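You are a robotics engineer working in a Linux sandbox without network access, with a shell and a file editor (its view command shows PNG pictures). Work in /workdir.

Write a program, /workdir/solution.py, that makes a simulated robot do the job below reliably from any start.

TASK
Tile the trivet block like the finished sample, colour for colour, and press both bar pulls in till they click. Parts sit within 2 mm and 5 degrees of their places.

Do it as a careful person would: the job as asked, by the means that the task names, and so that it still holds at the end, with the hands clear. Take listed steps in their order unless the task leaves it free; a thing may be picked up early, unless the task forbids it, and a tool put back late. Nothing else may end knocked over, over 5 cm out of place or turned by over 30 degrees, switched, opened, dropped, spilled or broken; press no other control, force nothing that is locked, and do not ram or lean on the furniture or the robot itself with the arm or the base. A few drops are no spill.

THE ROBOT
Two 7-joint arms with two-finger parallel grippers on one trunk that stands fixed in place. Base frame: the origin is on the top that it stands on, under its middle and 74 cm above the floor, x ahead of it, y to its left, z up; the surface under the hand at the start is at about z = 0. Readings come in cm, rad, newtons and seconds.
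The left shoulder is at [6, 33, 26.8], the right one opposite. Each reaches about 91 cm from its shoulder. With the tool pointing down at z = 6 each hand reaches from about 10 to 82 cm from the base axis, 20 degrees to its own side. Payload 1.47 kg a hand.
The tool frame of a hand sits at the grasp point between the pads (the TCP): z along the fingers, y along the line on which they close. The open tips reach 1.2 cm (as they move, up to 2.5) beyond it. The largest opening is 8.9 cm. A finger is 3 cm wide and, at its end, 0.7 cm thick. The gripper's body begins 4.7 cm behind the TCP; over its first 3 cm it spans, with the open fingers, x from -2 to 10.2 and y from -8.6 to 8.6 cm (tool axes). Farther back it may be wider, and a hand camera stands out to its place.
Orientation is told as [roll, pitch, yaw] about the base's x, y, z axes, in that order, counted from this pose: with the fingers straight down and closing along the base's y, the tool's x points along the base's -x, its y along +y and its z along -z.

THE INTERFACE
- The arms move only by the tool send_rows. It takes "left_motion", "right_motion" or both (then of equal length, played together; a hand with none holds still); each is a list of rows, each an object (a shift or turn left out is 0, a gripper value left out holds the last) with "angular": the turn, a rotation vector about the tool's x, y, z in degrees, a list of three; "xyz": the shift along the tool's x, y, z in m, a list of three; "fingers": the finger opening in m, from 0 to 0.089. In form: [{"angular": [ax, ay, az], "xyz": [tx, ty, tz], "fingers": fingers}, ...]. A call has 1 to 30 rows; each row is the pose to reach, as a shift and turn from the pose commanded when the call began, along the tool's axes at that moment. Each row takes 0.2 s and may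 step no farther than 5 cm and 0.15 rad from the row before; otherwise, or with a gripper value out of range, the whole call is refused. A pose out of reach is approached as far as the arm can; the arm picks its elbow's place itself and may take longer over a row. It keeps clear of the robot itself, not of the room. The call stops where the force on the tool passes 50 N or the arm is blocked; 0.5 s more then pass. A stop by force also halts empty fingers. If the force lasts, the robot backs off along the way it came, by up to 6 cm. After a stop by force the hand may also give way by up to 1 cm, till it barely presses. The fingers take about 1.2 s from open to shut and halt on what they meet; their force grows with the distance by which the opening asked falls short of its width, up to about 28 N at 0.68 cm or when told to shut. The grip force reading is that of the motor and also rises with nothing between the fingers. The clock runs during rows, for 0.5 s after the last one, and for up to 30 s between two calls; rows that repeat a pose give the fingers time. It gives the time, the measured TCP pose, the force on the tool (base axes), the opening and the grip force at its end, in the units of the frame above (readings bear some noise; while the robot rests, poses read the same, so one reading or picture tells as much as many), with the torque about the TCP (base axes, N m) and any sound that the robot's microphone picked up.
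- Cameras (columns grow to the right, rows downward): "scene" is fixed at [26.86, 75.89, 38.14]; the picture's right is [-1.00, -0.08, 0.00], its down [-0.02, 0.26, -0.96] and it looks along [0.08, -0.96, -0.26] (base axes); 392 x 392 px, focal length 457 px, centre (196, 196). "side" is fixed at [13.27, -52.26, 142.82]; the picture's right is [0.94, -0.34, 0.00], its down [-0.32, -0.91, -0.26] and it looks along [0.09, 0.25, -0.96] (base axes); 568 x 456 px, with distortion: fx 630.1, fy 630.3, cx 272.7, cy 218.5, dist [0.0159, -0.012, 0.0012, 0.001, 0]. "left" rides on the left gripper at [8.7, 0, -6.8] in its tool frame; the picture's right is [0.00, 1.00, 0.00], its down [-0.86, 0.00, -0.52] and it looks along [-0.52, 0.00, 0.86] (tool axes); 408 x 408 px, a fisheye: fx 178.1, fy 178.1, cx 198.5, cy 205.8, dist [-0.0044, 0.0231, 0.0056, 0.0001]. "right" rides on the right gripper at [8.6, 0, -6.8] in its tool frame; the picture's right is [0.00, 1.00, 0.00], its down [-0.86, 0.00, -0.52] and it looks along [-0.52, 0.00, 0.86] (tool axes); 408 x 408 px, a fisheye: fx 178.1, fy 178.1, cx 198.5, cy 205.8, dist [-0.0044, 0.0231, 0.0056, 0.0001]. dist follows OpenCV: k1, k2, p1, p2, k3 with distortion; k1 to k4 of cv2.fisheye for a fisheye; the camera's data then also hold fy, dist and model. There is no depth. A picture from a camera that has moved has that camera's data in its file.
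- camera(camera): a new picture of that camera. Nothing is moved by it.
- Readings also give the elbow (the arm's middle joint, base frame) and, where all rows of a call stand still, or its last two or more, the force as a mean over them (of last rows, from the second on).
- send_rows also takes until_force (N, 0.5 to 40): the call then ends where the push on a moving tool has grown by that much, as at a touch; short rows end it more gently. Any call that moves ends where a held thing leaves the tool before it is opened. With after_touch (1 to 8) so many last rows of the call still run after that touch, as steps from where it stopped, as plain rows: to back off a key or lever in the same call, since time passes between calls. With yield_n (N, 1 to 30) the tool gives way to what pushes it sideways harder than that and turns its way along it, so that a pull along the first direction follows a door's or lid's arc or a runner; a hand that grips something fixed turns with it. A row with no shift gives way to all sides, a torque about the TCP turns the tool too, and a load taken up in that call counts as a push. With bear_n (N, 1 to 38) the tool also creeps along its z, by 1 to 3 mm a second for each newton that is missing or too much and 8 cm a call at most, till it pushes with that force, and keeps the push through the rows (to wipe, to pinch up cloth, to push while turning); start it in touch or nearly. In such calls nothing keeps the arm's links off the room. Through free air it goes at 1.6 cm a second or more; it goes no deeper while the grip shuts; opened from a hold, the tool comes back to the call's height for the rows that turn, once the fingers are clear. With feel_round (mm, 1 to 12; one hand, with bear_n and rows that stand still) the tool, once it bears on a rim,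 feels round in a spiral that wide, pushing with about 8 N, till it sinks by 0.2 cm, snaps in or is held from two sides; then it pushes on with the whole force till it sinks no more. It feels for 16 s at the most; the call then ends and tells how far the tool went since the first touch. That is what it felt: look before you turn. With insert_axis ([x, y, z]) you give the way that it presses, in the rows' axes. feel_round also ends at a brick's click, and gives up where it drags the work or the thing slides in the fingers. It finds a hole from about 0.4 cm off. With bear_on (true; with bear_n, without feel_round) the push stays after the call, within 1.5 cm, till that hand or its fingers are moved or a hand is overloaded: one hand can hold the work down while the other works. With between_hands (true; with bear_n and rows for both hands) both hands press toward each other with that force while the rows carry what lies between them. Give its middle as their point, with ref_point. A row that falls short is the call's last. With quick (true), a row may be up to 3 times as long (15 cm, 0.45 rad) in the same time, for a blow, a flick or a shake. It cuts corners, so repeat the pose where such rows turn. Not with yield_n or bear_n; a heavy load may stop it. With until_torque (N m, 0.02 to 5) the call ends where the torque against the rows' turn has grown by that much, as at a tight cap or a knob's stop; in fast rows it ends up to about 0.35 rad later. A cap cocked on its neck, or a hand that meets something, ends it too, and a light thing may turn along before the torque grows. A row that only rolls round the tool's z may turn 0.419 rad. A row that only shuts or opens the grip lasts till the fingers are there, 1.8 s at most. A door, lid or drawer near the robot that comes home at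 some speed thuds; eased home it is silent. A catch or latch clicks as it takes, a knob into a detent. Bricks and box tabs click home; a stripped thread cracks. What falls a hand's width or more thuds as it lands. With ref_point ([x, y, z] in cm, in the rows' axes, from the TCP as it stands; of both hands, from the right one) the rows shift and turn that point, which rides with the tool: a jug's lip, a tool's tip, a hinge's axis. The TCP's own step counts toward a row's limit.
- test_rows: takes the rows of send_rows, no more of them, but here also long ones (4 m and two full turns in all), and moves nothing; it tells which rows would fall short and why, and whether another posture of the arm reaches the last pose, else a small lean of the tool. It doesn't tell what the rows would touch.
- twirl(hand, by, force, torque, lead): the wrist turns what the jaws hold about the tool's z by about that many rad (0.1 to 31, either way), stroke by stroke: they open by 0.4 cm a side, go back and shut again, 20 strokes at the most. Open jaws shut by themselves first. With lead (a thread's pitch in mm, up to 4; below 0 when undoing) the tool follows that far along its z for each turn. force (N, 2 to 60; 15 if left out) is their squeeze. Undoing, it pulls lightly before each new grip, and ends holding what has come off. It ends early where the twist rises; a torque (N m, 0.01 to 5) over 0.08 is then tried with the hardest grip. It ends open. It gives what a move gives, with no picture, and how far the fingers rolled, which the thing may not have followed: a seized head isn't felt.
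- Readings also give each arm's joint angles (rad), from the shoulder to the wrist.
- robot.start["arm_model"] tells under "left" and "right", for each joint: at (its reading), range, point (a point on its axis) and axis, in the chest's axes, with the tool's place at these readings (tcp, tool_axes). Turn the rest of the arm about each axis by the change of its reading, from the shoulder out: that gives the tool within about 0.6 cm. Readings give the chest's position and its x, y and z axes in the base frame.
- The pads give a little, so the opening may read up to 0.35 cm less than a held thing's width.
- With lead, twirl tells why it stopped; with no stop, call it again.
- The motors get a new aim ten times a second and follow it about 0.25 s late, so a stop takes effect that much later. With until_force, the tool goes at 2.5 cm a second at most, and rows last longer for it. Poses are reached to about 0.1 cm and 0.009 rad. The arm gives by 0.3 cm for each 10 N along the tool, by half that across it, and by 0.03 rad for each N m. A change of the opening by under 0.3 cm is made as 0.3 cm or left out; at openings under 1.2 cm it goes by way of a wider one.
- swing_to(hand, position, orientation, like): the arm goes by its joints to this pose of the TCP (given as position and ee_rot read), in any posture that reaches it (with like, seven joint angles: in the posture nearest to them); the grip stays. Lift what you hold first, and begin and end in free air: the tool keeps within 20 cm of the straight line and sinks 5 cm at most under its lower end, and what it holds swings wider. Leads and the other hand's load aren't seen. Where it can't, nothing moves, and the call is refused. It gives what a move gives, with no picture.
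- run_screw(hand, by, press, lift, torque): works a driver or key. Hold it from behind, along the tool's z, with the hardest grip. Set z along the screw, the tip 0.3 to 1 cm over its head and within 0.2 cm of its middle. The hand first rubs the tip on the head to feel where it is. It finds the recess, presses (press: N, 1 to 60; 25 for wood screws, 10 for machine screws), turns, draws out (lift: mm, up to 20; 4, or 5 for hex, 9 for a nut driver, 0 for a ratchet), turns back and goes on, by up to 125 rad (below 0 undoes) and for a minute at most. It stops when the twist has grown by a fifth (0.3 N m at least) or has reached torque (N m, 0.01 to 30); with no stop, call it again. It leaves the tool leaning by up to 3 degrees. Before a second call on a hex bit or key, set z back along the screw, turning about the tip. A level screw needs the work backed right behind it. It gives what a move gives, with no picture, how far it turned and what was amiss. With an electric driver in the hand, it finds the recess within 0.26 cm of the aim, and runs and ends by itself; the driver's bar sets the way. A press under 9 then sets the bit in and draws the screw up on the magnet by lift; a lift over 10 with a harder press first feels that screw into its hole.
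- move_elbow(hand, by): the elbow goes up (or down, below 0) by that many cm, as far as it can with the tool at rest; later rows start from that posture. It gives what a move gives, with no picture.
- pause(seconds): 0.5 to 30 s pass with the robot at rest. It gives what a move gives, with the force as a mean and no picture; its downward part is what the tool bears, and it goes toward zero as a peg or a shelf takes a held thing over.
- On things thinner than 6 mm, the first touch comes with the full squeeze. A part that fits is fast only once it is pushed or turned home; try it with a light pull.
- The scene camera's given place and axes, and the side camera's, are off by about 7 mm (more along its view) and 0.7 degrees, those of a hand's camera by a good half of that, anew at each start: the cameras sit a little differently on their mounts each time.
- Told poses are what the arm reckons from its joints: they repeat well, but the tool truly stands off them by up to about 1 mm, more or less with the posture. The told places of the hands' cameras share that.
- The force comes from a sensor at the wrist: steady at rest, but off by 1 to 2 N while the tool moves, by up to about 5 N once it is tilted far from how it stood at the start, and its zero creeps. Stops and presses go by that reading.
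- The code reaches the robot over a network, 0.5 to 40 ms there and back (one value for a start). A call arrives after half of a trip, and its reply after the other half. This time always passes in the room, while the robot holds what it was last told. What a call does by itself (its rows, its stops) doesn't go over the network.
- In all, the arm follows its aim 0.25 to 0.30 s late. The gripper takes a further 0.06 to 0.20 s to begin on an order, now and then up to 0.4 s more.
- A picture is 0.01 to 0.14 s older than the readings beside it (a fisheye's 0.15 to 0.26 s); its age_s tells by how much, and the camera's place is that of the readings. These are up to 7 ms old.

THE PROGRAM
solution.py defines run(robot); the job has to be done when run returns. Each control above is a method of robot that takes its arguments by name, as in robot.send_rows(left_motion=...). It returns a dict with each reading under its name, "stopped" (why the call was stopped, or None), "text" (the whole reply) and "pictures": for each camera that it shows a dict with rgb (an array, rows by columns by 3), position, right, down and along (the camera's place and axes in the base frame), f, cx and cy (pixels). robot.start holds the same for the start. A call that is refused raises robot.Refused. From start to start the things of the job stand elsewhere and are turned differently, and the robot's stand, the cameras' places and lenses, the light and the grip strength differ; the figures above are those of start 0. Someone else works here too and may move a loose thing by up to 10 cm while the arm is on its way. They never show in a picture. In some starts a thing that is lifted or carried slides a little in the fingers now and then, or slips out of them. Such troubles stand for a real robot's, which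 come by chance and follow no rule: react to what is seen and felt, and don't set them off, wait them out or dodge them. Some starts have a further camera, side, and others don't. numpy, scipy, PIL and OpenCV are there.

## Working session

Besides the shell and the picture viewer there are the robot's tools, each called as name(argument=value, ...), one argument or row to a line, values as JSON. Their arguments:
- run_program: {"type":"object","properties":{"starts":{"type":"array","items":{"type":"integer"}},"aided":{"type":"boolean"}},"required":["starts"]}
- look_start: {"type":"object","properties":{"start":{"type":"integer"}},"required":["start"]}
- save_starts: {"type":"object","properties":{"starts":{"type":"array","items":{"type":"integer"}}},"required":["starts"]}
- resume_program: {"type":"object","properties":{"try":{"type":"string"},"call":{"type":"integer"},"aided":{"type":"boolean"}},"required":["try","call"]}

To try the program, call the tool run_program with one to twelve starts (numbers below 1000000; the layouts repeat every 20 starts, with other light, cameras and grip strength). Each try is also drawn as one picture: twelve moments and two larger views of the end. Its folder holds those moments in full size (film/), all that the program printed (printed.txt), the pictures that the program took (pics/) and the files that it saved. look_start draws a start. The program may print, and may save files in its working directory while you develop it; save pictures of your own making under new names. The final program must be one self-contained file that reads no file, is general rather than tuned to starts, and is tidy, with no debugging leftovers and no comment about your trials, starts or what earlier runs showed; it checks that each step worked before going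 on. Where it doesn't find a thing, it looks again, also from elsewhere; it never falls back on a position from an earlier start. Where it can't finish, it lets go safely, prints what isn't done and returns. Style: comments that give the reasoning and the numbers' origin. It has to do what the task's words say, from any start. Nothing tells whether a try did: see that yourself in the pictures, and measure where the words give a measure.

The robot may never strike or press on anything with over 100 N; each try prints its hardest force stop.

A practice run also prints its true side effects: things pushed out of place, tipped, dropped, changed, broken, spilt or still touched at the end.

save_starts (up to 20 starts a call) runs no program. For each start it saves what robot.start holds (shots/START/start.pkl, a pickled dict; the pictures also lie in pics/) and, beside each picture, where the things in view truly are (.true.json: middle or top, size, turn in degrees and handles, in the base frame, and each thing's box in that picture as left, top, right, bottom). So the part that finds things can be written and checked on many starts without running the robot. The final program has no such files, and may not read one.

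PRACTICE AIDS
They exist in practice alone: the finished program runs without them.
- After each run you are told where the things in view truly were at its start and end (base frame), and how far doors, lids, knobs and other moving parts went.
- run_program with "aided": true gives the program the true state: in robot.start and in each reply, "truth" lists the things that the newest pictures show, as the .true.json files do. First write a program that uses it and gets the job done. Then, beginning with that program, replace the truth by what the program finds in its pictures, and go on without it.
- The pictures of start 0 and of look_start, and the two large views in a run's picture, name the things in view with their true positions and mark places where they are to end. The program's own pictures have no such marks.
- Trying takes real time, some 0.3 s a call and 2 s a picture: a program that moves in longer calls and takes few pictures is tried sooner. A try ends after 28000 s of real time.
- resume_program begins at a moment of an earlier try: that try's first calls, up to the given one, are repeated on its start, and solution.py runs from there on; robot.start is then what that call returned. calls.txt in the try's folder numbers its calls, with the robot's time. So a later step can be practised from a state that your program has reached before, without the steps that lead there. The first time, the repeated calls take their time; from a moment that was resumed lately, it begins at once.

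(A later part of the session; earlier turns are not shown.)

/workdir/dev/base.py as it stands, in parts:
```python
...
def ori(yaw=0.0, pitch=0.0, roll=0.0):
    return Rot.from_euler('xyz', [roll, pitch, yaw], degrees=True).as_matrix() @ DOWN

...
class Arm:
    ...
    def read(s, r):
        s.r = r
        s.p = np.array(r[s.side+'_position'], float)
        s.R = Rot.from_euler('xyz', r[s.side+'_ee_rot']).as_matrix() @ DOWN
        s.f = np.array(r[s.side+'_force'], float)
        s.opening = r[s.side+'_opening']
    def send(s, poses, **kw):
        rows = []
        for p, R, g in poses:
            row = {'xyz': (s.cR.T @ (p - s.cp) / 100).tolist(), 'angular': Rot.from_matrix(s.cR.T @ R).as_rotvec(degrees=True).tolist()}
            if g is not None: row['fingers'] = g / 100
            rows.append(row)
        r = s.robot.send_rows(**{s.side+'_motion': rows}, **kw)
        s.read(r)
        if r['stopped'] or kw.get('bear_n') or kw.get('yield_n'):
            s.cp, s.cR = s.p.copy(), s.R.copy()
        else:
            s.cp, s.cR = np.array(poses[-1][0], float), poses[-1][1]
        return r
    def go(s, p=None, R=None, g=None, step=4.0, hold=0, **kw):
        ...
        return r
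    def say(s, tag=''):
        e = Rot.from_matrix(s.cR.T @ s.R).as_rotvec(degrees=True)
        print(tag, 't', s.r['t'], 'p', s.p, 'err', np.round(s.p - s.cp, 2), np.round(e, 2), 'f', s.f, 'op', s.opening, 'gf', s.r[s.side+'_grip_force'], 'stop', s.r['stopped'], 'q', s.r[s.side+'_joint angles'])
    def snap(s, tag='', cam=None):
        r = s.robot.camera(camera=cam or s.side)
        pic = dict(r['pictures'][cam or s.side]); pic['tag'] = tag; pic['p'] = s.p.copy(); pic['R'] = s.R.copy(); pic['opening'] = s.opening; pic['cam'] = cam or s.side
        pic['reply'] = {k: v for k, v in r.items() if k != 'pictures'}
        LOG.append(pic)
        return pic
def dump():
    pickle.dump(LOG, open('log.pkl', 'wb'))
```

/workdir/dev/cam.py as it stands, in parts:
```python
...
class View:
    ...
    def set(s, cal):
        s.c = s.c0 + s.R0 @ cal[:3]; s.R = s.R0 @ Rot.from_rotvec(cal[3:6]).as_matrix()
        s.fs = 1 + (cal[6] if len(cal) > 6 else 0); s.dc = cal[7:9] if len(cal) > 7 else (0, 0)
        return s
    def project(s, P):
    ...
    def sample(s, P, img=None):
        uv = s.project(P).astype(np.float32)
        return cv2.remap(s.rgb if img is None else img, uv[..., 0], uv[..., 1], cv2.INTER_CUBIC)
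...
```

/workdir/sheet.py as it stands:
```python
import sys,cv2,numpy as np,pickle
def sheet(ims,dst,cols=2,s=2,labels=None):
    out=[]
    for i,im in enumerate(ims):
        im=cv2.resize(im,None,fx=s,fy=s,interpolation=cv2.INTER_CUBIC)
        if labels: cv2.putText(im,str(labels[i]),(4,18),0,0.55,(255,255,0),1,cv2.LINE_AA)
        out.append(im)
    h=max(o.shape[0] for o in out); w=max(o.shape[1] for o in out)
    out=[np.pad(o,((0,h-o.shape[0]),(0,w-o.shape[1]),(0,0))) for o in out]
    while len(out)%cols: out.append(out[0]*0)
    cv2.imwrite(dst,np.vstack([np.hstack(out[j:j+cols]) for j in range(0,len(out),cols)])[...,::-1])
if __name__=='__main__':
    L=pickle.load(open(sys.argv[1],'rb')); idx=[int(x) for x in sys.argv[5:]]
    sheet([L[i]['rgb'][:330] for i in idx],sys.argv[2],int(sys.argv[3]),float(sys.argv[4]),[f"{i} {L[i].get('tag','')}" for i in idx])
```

View /workdir/v/a.png

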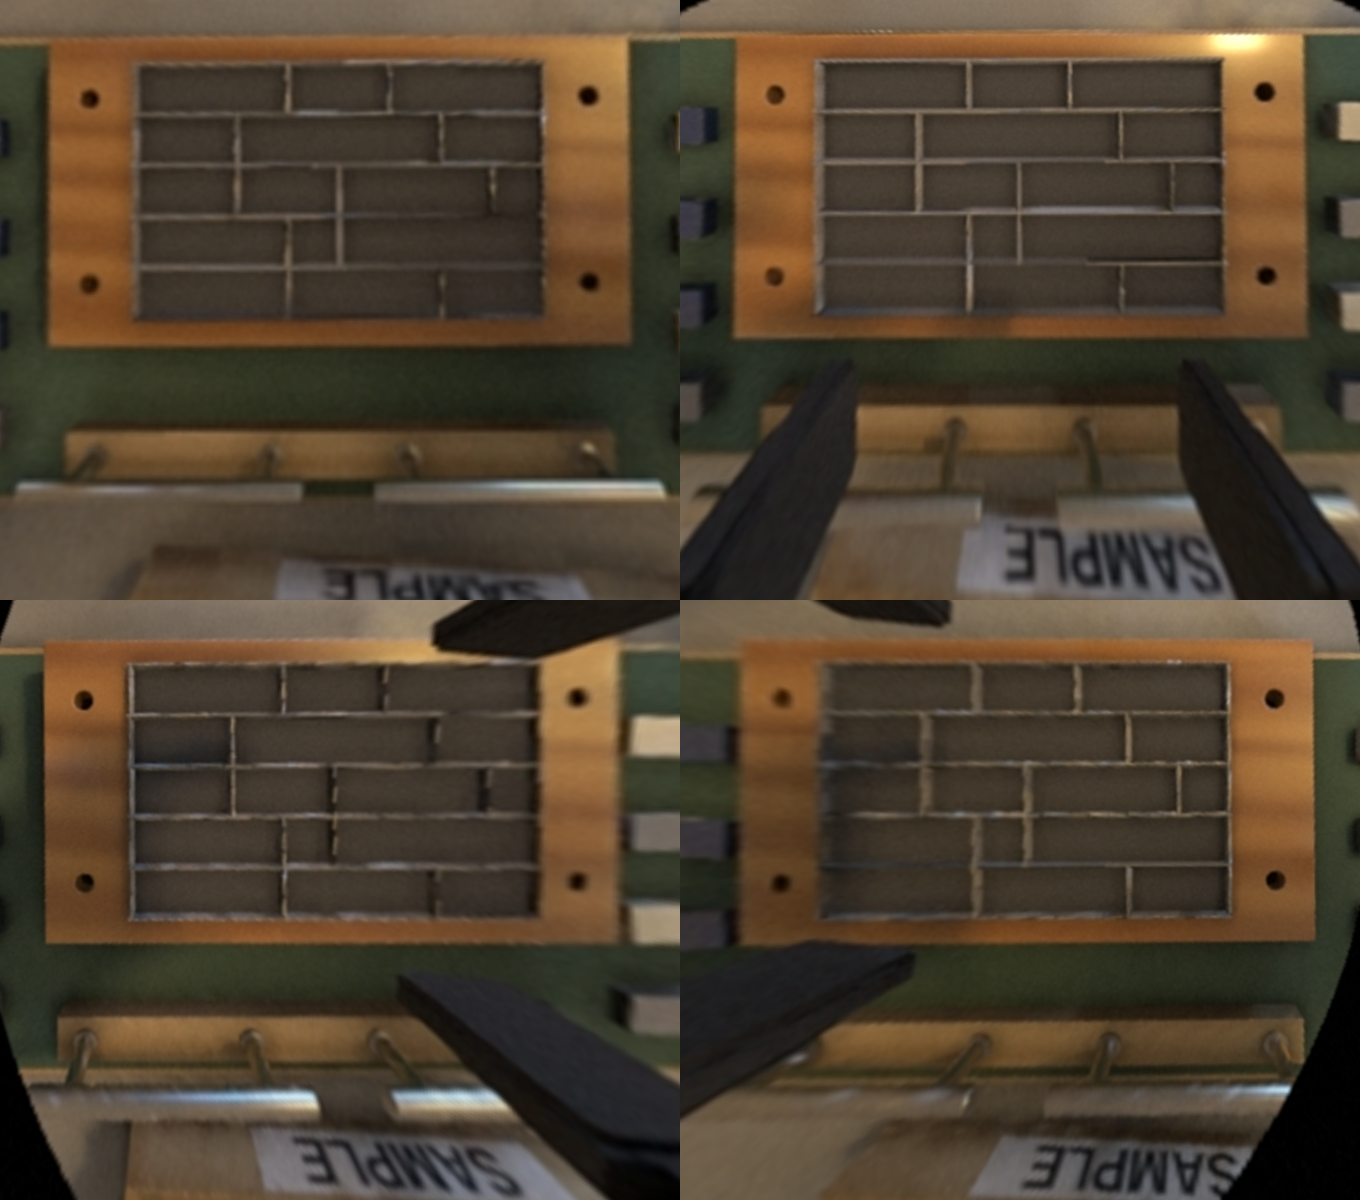

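```bash
cd /workdir; cat > dev/edge.py <<'E'
from cam import *
from scipy.optimize import least_squares
def hand_mask(shape=(408,408)):
    m=np.zeros(shape,np.uint8); cv2.circle(m,(203,203),196,255,-1)
    m[305:]=0
    cv2.fillPoly(m,[np.array([[112,228],[132,228],[146,268],[125,330],[30,330],[70,280]]),np.array([[265,228],[285,228],[330,280],[370,330],[275,330],[250,268]])],0)
    return m
def measure(view,img,P,T,N,w,mask,mode='fall'):
    """P points, T tangents, N outward dirs. returns uv, normal, strength"""
    uv=view.project(P); t=view.project(P+0.02*T)-uv; t/=np.linalg.norm(t,axis=1)[:,None]
    n=np.stack([t[:,1],-t[:,0]],1); n*=np.sign(((view.project(P+0.02*N)-uv)*n).sum(1))[:,None]
    s=np.arange(-w-1,w+1.01,0.25)
    G=(uv[:,None,:]+s[None,:,None]*n[:,None,:])
    prof=0
    for k in (-1,0,1):
        g=(G+k*t[:,None,:]).astype(np.float32)
        prof=prof+cv2.remap(img,g[...,0],g[...,1],cv2.INTER_CUBIC)/3
    g=G.astype(np.float32)
    ok=cv2.remap(mask,g[...,0],g[...,1],cv2.INTER_NEAREST).min(1)>0
    d=(prof[:,8:]-prof[:,:-8])
    if mode=='fall': d=-d
    elif mode=='abs': d=np.sqrt((d**2).sum(2))
    ss=s[4:-4]
    i=np.clip(d.argmax(1),1,d.shape[1]-2); r=np.arange(len(P))
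    a,b,c=d[r,i-1],d[r,i],d[r,i+1]
    off=ss[i]+0.25*np.clip(0.5*(a-c)/np.minimum(a-2*b+c,-1e-6),-1,1)
    ok&=(d.argmax(1)==i)
    return uv+off[:,None]*n,n,b*ok
E
cat > t2.py <<'E'
import sys; sys.path.insert(0,'dev')
from edge import *; from sheet import sheet
np.set_printoptions(precision=3,suppress=True,linewidth=150)
L=pickle.load(open('runs/002_start0/log.pkl','rb'))
V=[View(p) for p in L]; mask=hand_mask()
imgs=[p['rgb'][...,0].astype(np.float32)-p['rgb'][...,1] for p in L]
# params: cal6, bx,by,yaw,z, hx,hy (half sizes), holex,holey,holer
x=np.array([0,0,0,0,0,0,0,0,0, 27.5,-22,0,4.4, 8,15,4.8,12.8,0.45,0.])
def model(x):
    bx,by,yaw,z,hx,hy,qx,qy,qr=x[9:18]
    P=[];T=[];N=[];K=[]
    for s in (-1,1):
        for u in np.linspace(-.97,.97,40): P.append([s*hx,u*hy,0]);T.append([0,1,0]);N.append([s,0,0]);K.append(0)
        for u in np.linspace(-.95,.95,24): P.append([u*hx,s*hy,0]);T.append([1,0,0]);N.append([0,s,0]);K.append(0)
        for s2 in (-1,1):
            for a in np.arange(10)*2*np.pi/10:
                P.append([s*qx+qr*np.cos(a),s2*qy+qr*np.sin(a),0]);T.append([-np.sin(a),np.cos(a),0]);N.append([-np.cos(a),-np.sin(a),0]);K.append(1)
    R=Rot.from_euler('z',yaw).as_matrix()
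    return np.array(P)@R.T+[bx,by,z],np.array(T)@R.T,np.array(N)@R.T,np.array(K)
free=np.ones(19,bool); free[6:9]=False
for w in (8,5,3,2,2,2):
    if w==2 and len(sys.argv)>1: free[6:9]=True
    P,T,N,K=model(x); M=[]
    for v,im in zip(V,imgs):
        v.set(x[:9]); uv,n,st=measure(v,im,P,T,N,w,mask)
        ok=(st>10)&((K==1)|(((P-v.c)*N).sum(1)>0.3))
        if w>3: ok&=K==0
        M.append((ok,uv[ok],n[ok]))
    def res(y,split=False):
        xx=x.copy(); xx[free]=y; P=model(xx)[0]
        r=[((v.set(xx[:9]).project(P[ok])-uv)*n).sum(1)+xx[18] for v,(ok,uv,n) in zip(V,M)]
        return r if split else np.concatenate(r+[(xx[13:18]-x[13:18])*(1 if w<5 else 1e3),xx[18:]*(1 if w<5 else 1e3)])
    s=least_squares(res,x[free],loss='soft_l1',f_scale=0.3,x_scale='jac'); x[free]=s.x
    print(w,x,np.median(abs(s.fun)),len(s.fun))
print([round(float(np.median(abs(r))),2) for r in res(s.x,True)])
pickle.dump(x,open('v/cal002.pkl','wb'))
# per view block pose
P0=model(x)[0]
for i,(v,(ok,uv,n)) in enumerate(zip(V,M)):
    def r2(d):
        xx=x.copy(); xx[9:13]+=d
        return ((v.project(model(xx)[0][ok])-uv)*n).sum(1)+x[18]
    s=least_squares(r2,np.zeros(4),loss='soft_l1',f_scale=0.3)
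    print(i,L[i]['p'],ok.sum(),s.x*[1,1,57.3,1],np.median(abs(s.fun)).round(2))
E
python3 t2.py; python3 t2.py f | head -7
```

```text
8 [  0.149   0.311  -0.124   0.008  -0.006   0.002   0.      0.      0.     27.535 -22.006  -0.001   3.894   7.994  15.      4.8    12.8     0.45
  -0.   ] 0.16560576613850986 1373
5 [  0.154   0.319  -0.14    0.008  -0.006   0.002   0.      0.      0.     27.537 -22.004  -0.001   3.907   7.988  15.      4.8    12.8     0.45
   0.   ] 0.1556420320534011 1537
3 [  0.161   0.318  -0.161   0.008  -0.006   0.002   0.      0.      0.     27.538 -22.     -0.      3.924   7.944  14.966   4.801  12.893   0.508
   0.322] 0.16350441639990795 2086
2 [  0.156   0.32   -0.162   0.008  -0.006   0.002   0.      0.      0.     27.538 -21.999  -0.      3.923   7.942  14.966   4.799  12.894   0.514
   0.337] 0.1619589423815686 2104
2 [  0.156   0.319  -0.161   0.008  -0.006   0.002   0.      0.      0.     27.538 -21.999  -0.      3.922   7.943  14.967   4.799  12.892   0.514
   0.33 ] 0.16167444792862473 2104
2 [  0.156   0.319  -0.161   0.008  -0.006   0.002   0.      0.      0.     27.538 -21.999  -0.      3.922   7.943  14.967   4.8    12.893   0.513
   0.328] 0.16184538513830588 2105
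[0.16, 0.18, 0.27, 0.17, 0.13, 0.34, 0.15, 0.14, 0.12, 0.19, 0.16, 0.1, 0.19, 0.13, 0.12, 0.13, 0.09, 0.2, 0.14, 0.2, 0.15]
0 [ 35.94 -21.95  22.  ] 168 [-0.007 -0.042 -0.023 -0.021] 0.1
1 [ 31.95 -21.98  12.01] 151 [-0.055  0.014 -0.028  0.015] 0.17
2 [ 29.91 -21.99   7.5 ] 133 [ 0.017  0.037 -0.039  0.011] 0.12
3 [ 36.   -28.03   7.47] 87 [-0.024  0.021  0.018  0.023] 0.13
4 [ 35.91 -27.99  12.03] 127 [0.018 0.012 0.015 0.   ] 0.14
5 [ 27.94 -22.28  12.02] 141 [-0.002 -0.067 -0.084 -0.004] 0.18
6 [ 29.15 -10.33   8.04] 65 [ 0.004  0.039 -0.069 -0.021] 0.13
7 [ 27.95 -22.32  12.03] 137 [ 0.015 -0.003 -0.082 -0.014] 0.14
8 [ 27.93 -22.27  12.03] 92 [-0.026  0.005  0.028  0.022] 0.1
9 [ 27.94 -22.28  12.04] 132 [-0.022 -0.007  0.03  -0.005] 0.11
10 [ 26.68 -34.26   8.07] 70 [ 0.014  0.018 -0.1    0.02 ] 0.08
11 [ 27.99 -22.33  12.04] 96 [-0.019 -0.006 -0.041  0.014] 0.1
12 [ 39.56 -31.6   10.07] 66 [-0.007  0.051 -0.024  0.067] 0.07
13 [ 41.18 -15.56  10.04] 70 [ 0.004 -0.006  0.019 -0.009] 0.1
14 [ 38.4  -23.38   8.09] 55 [-0.026  0.069 -0.008  0.028] 0.09
15 [ 40.35 -23.56  16.06] 78 [-0.004  0.037 -0.023 -0.013] 0.09
16 [ 46.37 -24.09  22.1 ] 18 [ 0.168  0.061 -0.495 -0.011] 0.08
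17 [ 40.39 -23.53  20.06] 148 [ 0.034 -0.011  0.05  -0.029] 0.1
18 [ 35.77 -49.22  16.15] 53 [-0.01   0.043  0.044 -0.045] 0.09
19 [41.04  2.55 16.  ] 45 [ 0.034  0.027  0.036 -0.047] 0.11
20 [ 38.4  -23.31  20.08] 167 [-0.019 -0.014  0.028 -0.012] 0.13
8 [  0.149   0.311  -0.124   0.008  -0.006   0.002   0.      0.      0.     27.535 -22.006  -0.001   3.894   7.994  15.      4.8    12.8     0.45
  -0.   ] 0.16560576613850986 1373
5 [  0.154   0.319  -0.14    0.008  -0.006   0.002   0.      0.      0.     27.537 -22.004  -0.001   3.907   7.988  15.      4.8    12.8     0.45
   0.   ] 0.1556420320534011 1537
3 [  0.161   0.318  -0.161   0.008  -0.006   0.002   0.      0.      0.     27.538 -22.     -0.      3.924   7.944  14.966   4.801  12.893   0.508
   0.322] 0.16350441639990795 2086
2 [  0.142   0.296  -0.13    0.01   -0.009   0.002  -0.001  -0.743  -0.524  27.537 -21.997  -0.      3.916   7.932  14.959   4.8    12.898   0.526
```

```bash
cd /workdir; cat > t3.py <<'E'
import sys; sys.path.insert(0,'dev')
from edge import *; from sheet import sheet
import matplotlib
E
python3 t3.py; cat > t3.py <<'E'
import sys; sys.path.insert(0,'dev')
from edge import *; from sheet import sheet
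L=pickle.load(open('runs/002_start0/log.pkl','rb'))
cal=np.array([0.142,0.296,-0.13,0.010,-0.009,0.002,-0.001,-0.743,-0.524])
x=pickle.load(open('v/cal002.pkl','rb')); cal=x[:9]
ims=[]
for i in (14,3,2,10):
    v=View(L[i],cal); res=0.0125
    x0,y0=(25.5,-28) if i!=10 else (25.5,-33.5)
    im=v.top(x0,x0+9.5,y0,y0+10,4.4,res)
    im=np.clip(im*1.6,0,255).astype(np.uint8)
    for k in range(6):
        r=int((27.5-6.5+2.6*k-x0)/res); cv2.line(im,(0,r),(60,r),(255,0,0),1);cv2.line(im,(400,r),(430,r),(255,0,0),1)
    for k in range(9):
        c=int((-22-10.4+2.6*k-y0)/res); cv2.line(im,(c,0),(c,60),(255,0,0),1);cv2.line(im,(c,400),(c,430),(255,0,0),1)
    ims.append(im); print(v.c)
sheet(ims,'v/a.png',2,1)
E
python3 t3.py
```

```text
[ 27.84028408 -22.13413252  10.81888253]
[ 27.52544502 -27.85840163  14.47579304]
[ 21.45541823 -21.81822691  14.48571858]
[ 27.69149782 -25.79777648  15.02684947]Traceback (most recent call last):
  File "/workdir/t3.py", line 3, in <module>
    import matplotlib
ModuleNotFoundError: No module named 'matplotlib'
```

View /workdir/v/a.png

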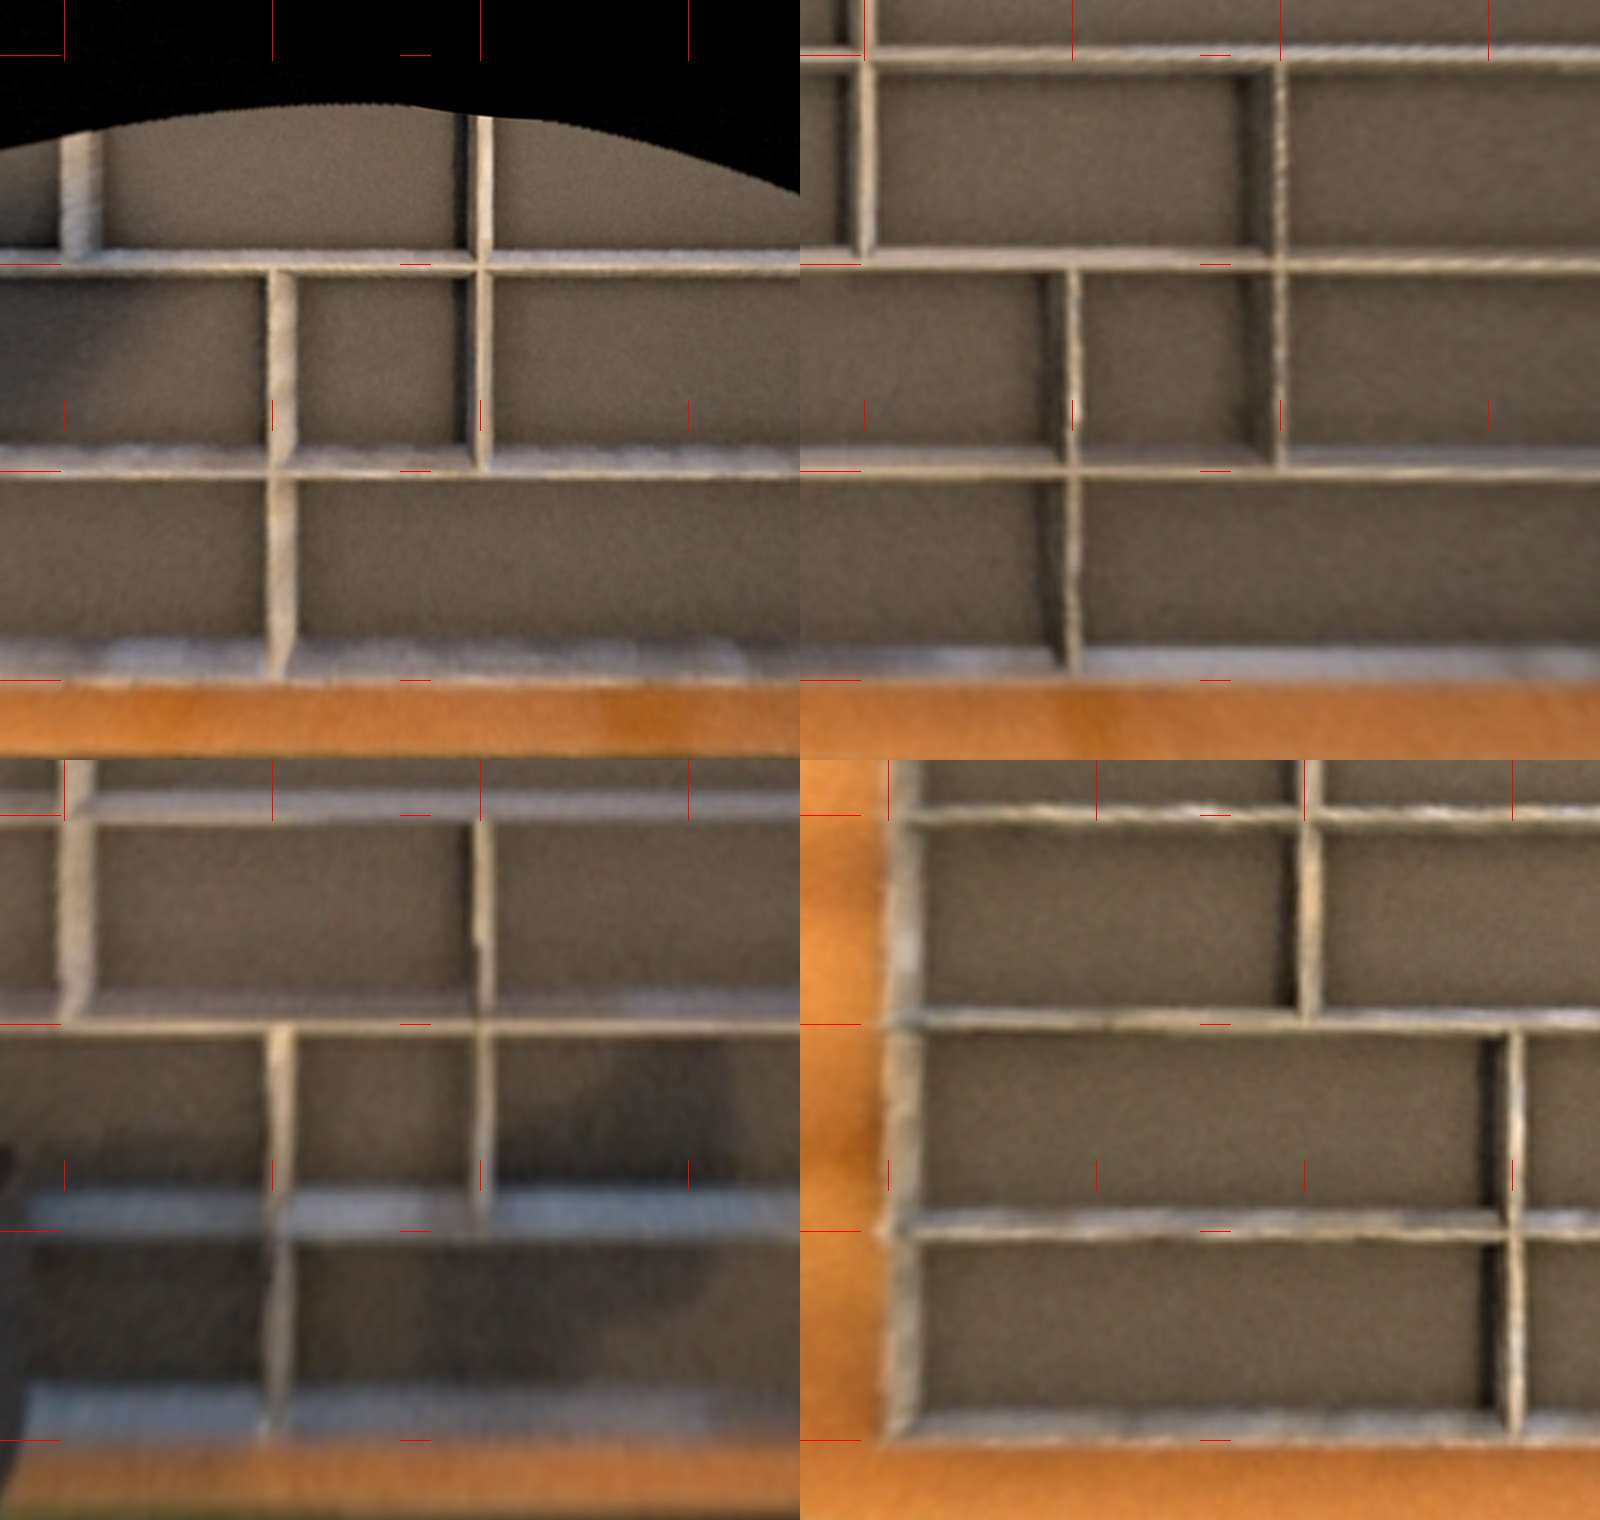

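```bash
cd /workdir; cat > t4.py <<'E'
import sys; sys.path.insert(0,'dev')
from edge import *; from sheet import sheet
L=pickle.load(open('runs/002_start0/log.pkl','rb'))
x=pickle.load(open('v/cal002.pkl','rb')); cal=x[:9]
ims=[]
for i in (14,3,2,12,13):
    v=View(L[i],cal); res=0.02
    Z,Y=np.meshgrid(np.arange(7,0.5,-res),np.arange(-38,-6,res),indexing='ij')
    im=v.sample(np.stack([Z*0+40.5,Y,Z],-1))
    im=np.clip(im*1.5,0,255).astype(np.uint8)
    for z in range(1,8): r=int((7-z)/res); cv2.line(im,(0,r),(30,r),(255,0,0),1);cv2.line(im,(790,r),(810,r),(255,0,0),1)
    for y in range(-38,-6): c=int((y+38)/res); cv2.line(im,(c,0),(c,10 if y%5 else 25),(255,0,0),1)
    ims.append(im); print(v.c)
sheet(ims,'v/a.png',1,1)
E
python3 t4.py;  python3 sheet.py runs/002_start0/log.pkl v/b.png 2 2 10 16 18 19
```

```text
[ 27.84028408 -22.13413252  10.81888253]
[ 27.52544502 -27.85840163  14.47579304]
[ 21.45541823 -21.81822691  14.48571858]
[ 31.1483269  -30.52641349  17.04547826]
[ 32.7482009  -14.53609383  17.02542335]
```

View /workdir/v/a.png

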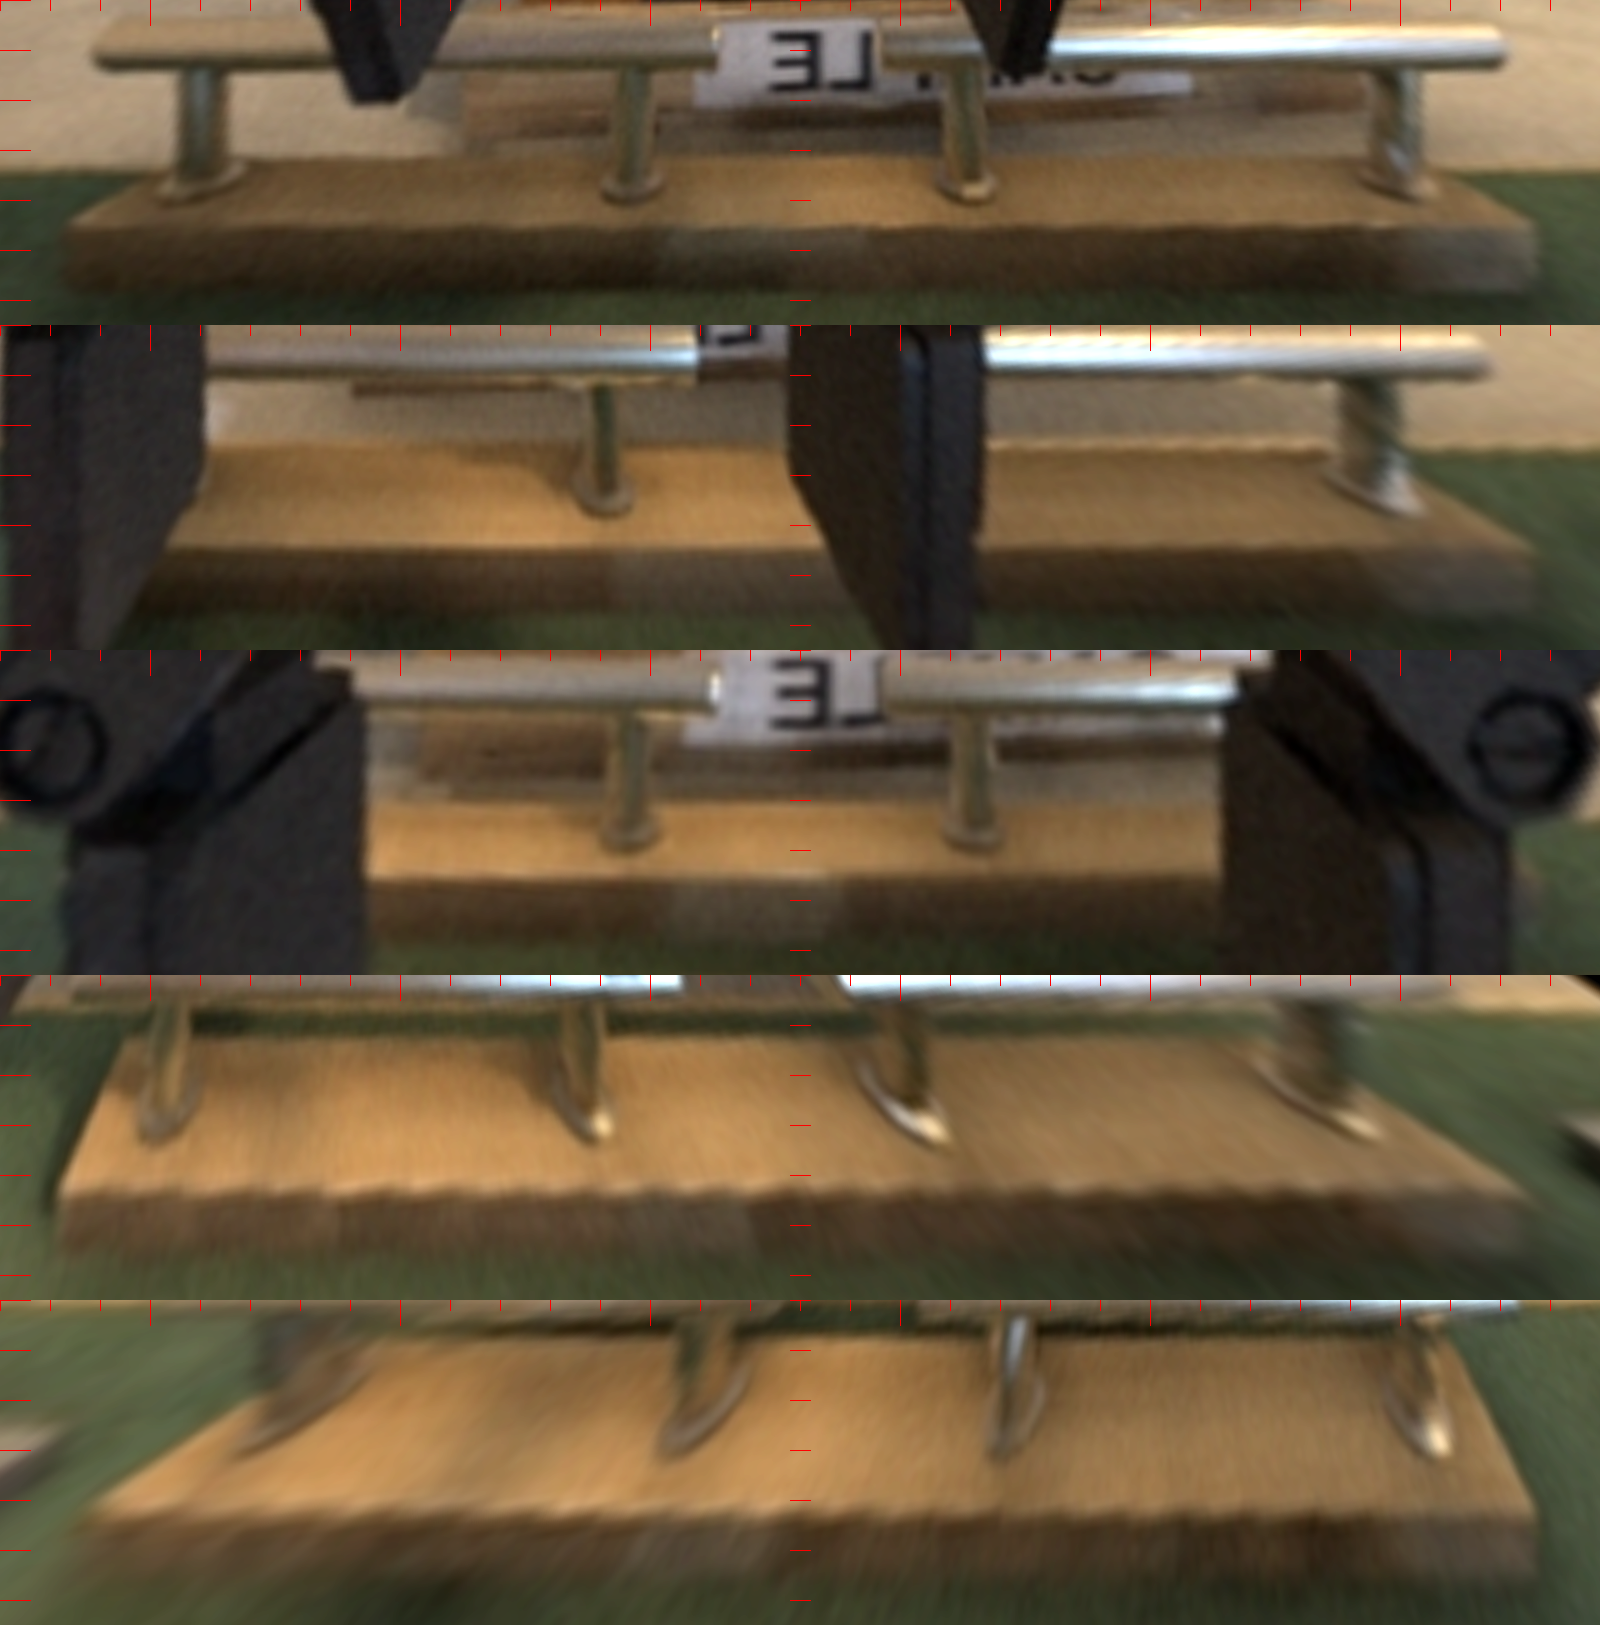

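View /workdir/v/b.png

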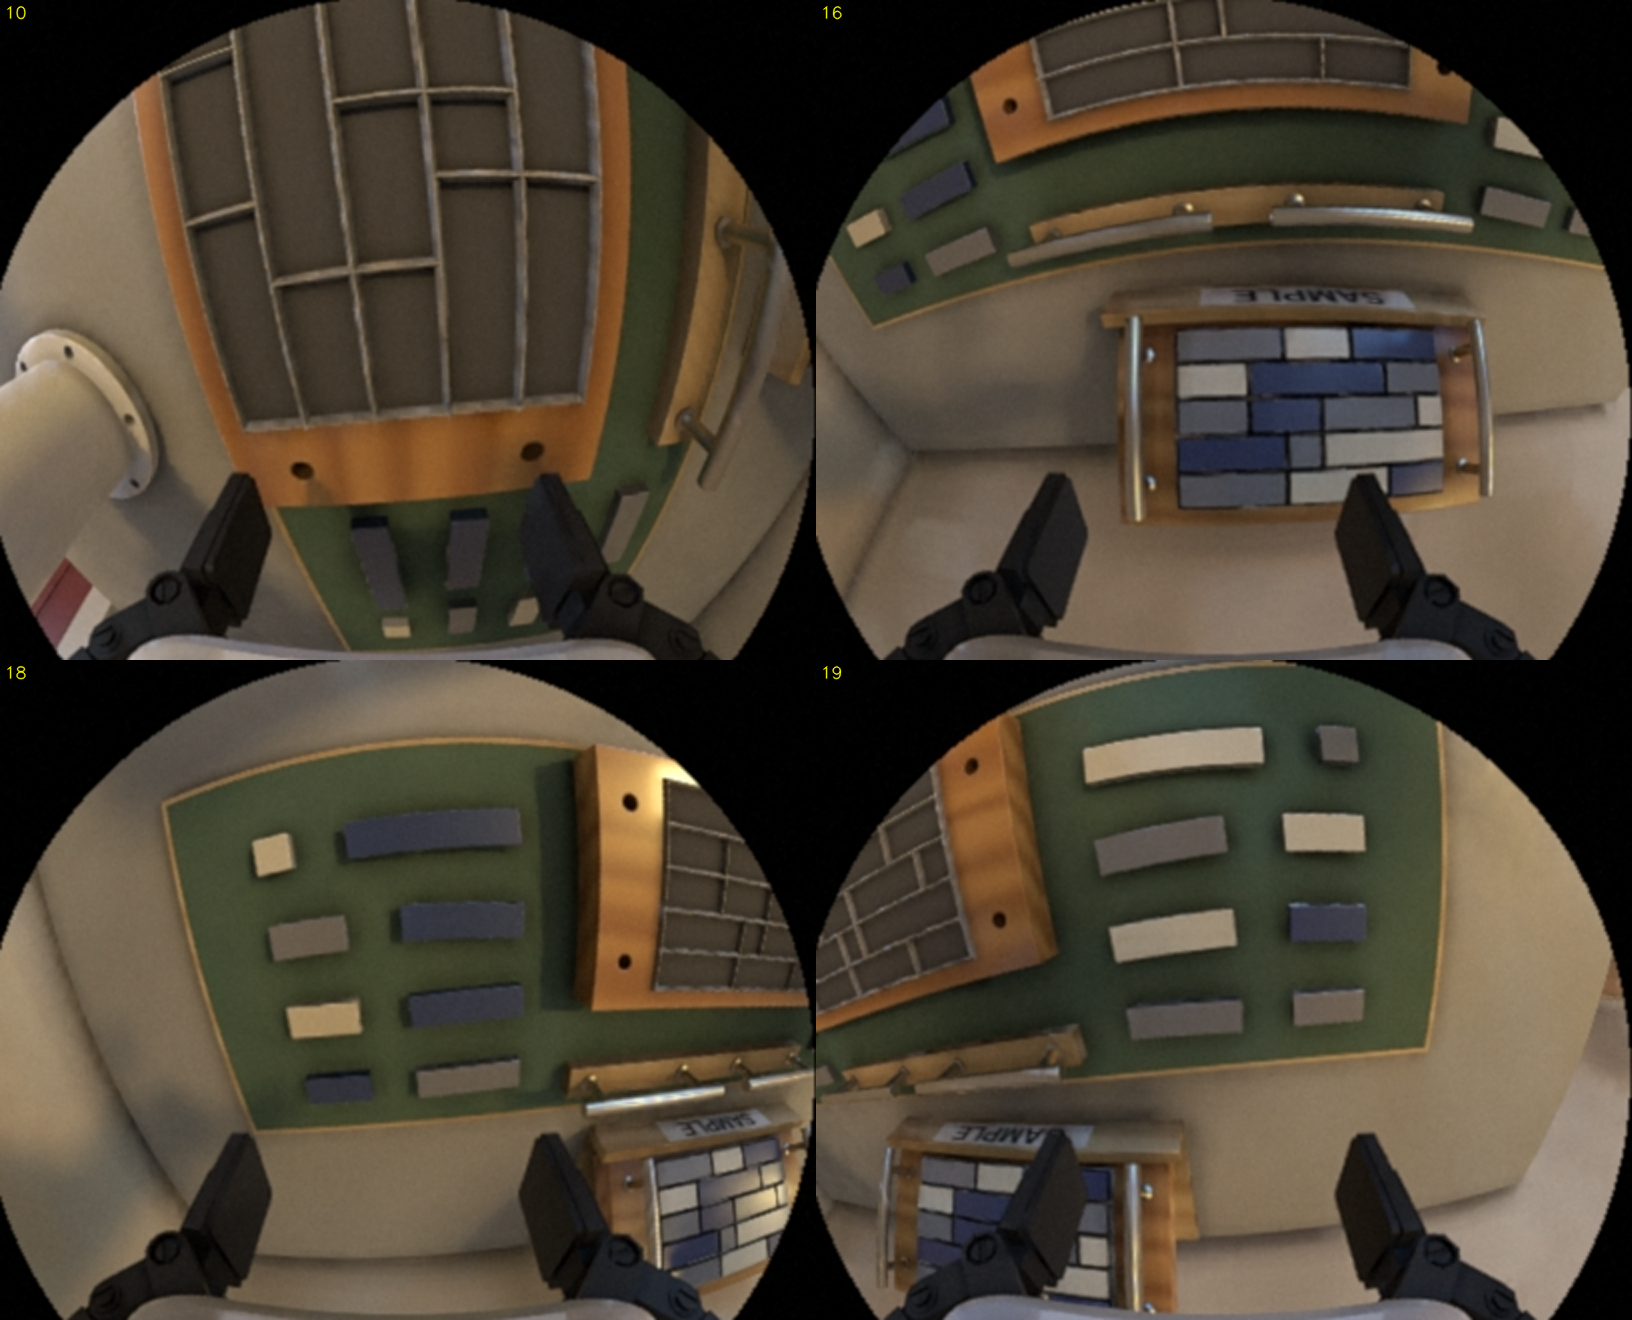

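```bash
cd /workdir; cat > t4.py <<'E'
import sys; sys.path.insert(0,'dev')
from edge import *; from sheet import sheet
L=pickle.load(open('runs/002_start0/log.pkl','rb'))
x=pickle.load(open('v/cal002.pkl','rb')); cal=x[:9]
ims=[]
for i in (14,12,13):
    v=View(L[i],cal); res=0.025
    Z,Y=np.meshgrid(np.arange(7,0.5,-res),np.arange(-40,-4,res),indexing='ij')
    im=v.sample(np.stack([Z*0+42,Y,Z],-1))
    im=np.clip(im*1.5,0,255).astype(np.uint8)
    for z in range(1,8): r=int((7-z)/res); cv2.line(im,(0,r),(30,r),(255,0,0),1);cv2.line(im,(710,r),(730,r),(255,0,0),1)
    for y in range(-40,-4): c=int((y+40)/res); cv2.line(im,(c,0),(c,10 if y%5 else 25),(255,0,0),1)
    ims.append(im); print(v.c)
sheet(ims,'v/a.png',1,1)
def tri(obs):
    A=np.zeros((3,3));b=np.zeros(3)
    for i,uv in obs:
        v=View(L[i],cal); d=v.ray(np.array(uv)/2-0.25); M=np.eye(3)-np.outer(d,d); A+=M; b+=M@v.c
    return np.linalg.solve(A,b).round(2)
print('sample corners')
print(tri([(16,(1178-816,328)),(12,(483,566)),(14,(358,1185-660)),(18,(652,1160-660)),(19,(922-816,1158-660))]))
print(tri([(16,(1434-816,328)),(12,(724,523)),(15,(1434-816,1096-660))]))
print(tri([(16,(1179-816,508)),(15,(1180-816,1269-660))]))
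print('sample pull end', tri([(16,(1134-816,318)),(12,(448,572)),(15,(1135-816,1107-660)),(14,(310,1199-660))]))
print('lip', tri([(16,(1103-816,325)),(12,(392,560)),(15,(1101-816,1098-660))]))
E
python3 t4.py
```

```text
[ 27.84028408 -22.13413252  10.81888253]
[ 31.1483269  -30.52641349  17.04547826]
[ 32.7482009  -14.53609383  17.02542335]
sample corners
[ 50.25 -27.23   4.45]
[51.06 -6.97  4.8 ]
[ 58.66 -27.94  14.36]
sample pull end [ 48.08 -29.64   6.  ]
lip [ 49.2  -32.86   4.21]
```

View /workdir/v/a.png

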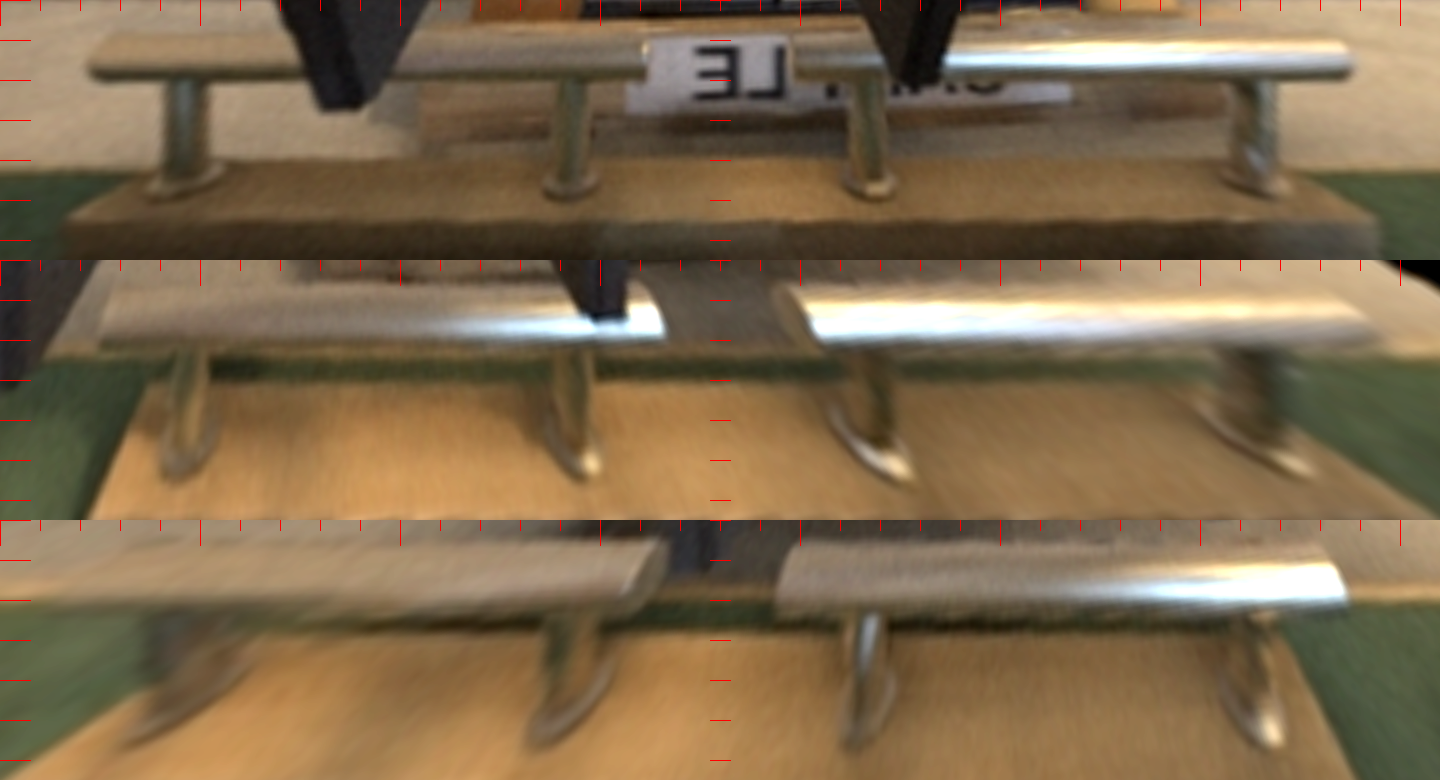

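```bash
cd /workdir; python3 - <<'E'
import pickle
L=pickle.load(open('runs/002_start0/log.pkl','rb'))
from scipy.spatial.transform import Rotation as Rot
import numpy as np
for p in L[:8]: print(Rot.from_matrix(p['R']@np.diag([-1,1,-1])).as_euler('xyz'))
E
python3 - <<'E'
s=open('/workdir/dev/base.py').read()
s=s.replace("""        if r['stopped'] or kw.get('bear_n') or kw.get('yield_n'):
            s.cp, s.cR = s.p.copy(), s.R.copy()
        else:
            s.cp, s.cR = np.array(poses[-1][0], float), poses[-1][1]
""","""        s.tp, s.tR = np.array(poses[-1][0], float), poses[-1][1]
        if r['stopped'] or kw.get('bear_n') or kw.get('yield_n') or np.linalg.norm(s.tp - s.p) > 0.25 or Rot.from_matrix(s.tR.T @ s.R).magnitude() > 0.015:
            s.cp, s.cR = s.p.copy(), s.R.copy()
        else:
            s.cp, s.cR = s.tp, s.tR
""").replace("e = Rot.from_matrix(s.cR.T @ s.R)","e = Rot.from_matrix(s.tR.T @ s.R)").replace("np.round(s.p - s.cp, 2)","np.round(s.p - s.tp, 2)")
s=s.replace("    def say(","""    def fix(s, p, R):
        s.cp, s.cR = s.p.copy(), s.R.copy()
        return s.go(p, R, hold=1)
    def say(""")
open('/workdir/dev/base.py','w').write(s)
E
cat > dev/e2.py <<'E'
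def run(robot):
    l = Arm(robot, 'left'); l.go([36, 38, 30]); l.say('left')
    a = Arm(robot, 'right'); R = ori(-90)
    a.go([30, -22, 16], R, hold=2); a.say(); a.snap('over')
    # finger tip depth on the wood
    for g in (0, 1.0, 2.2, 3.2, 4.4):
        a.go([27.5, -34.9, 7.4], R, g=g, hold=6); a.say('above %s' % g); a.snap('g%s' % g)
        r = a.go([27.5, -34.9, 5.0], R, step=0.1, until_force=3); a.say('touch')
        if g == 0: print(r['text'])
        a.go(a.cp + [0, 0, 1.0], R); a.say('up')
    a.go([27.5, -34.9, 10], R, g=3.4)
    a.go([30, -44.7, 8], R, hold=1); a.say(); a.snap('hover')
    a.fix([30, -44.7, 8], R); a.say('fix'); a.fix([30, -44.7, 8], R); a.say('fix')
    for d in (0.03, 0.06, 0.09, 0.06, 0.03, 0):
        a.go([30 + d, -44.7 + d, 8], R); a.say('small %s' % d)
    a.go([30, -44.7, 3.9], R, hold=1); a.say(); a.snap('down')
    r = a.go(g=1.6); a.say('shut'); print(r['text']); a.snap('shut')
    a.go([30, -44.7, 9], R); a.say('lift'); a.snap('lift')
    a.go([30.1, -28.5, 9], R); a.say(); a.snap('carry')
    a.go([30.1, -28.5, 7.8], R); a.fix([30.1, -28.5, 7.8], R); a.say(); a.snap('low')
    r = a.go([30.1, -28.5, 6], R, step=0.1, until_force=3); a.say('touch'); a.snap('touch')
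    a.go(g=3.2); a.say('open'); a.snap('open')
    a.go([30.1, -28.5, 10], R); a.snap('after')
    # pull
    a.go([42, -30.5, 12], R, hold=1); a.fix([42, -30.5, 12], R); a.say(); a.snap('pull hover')
    a.go([42, -30.5, 7.1], R, hold=1); a.say(); a.snap('pull down')
    a.go(g=0); a.say('shut'); a.snap('pull shut')
    for z in (7.4, 7.8, 8.4, 9.2, 12):
        a.go([42, -30.5, z], R, step=0.5, hold=2); a.say('lift')
    a.snap('pull lifted'); a.snap('scene', 'scene')
    a.go([27.5, -34.9, 13], R); a.go([27.5, -34.9, 13], ori(0)); a.say(); a.snap('pull over'); a.snap('scene', 'scene')
    a.go([27.5, -34.9, 10.8], ori(0)); a.fix([27.5, -34.9, 10.8], ori(0)); a.say(); a.snap('pull low')
    r = a.go([27.5, -34.9, 8.2], ori(0), step=0.1, until_force=3); a.say('touch'); print(r['text']); a.snap('pull touch')
    r = a.go(hold=14, bear_n=15); a.say('bear 15'); print(r['text']); a.snap('bear15')
    r = a.go(hold=14, bear_n=35); a.say('bear 35'); print(r['text']); a.snap('bear35')
    a.go(g=3.2); a.go(a.cp + [0, 0, 5]); a.snap('end'); a.snap('scene', 'scene')
    dump()
E
cat dev/base.py dev/e2.py > solution.py
```

```text
[0. 0. 0.]
[0. 0. 0.]
[0. 0. 0.]
[0. 0. 0.]
[0. 0. 0.]
[0.002 0.004 1.471]
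[0.002 0.006 1.468]
[0.002 0.006 1.468]
```

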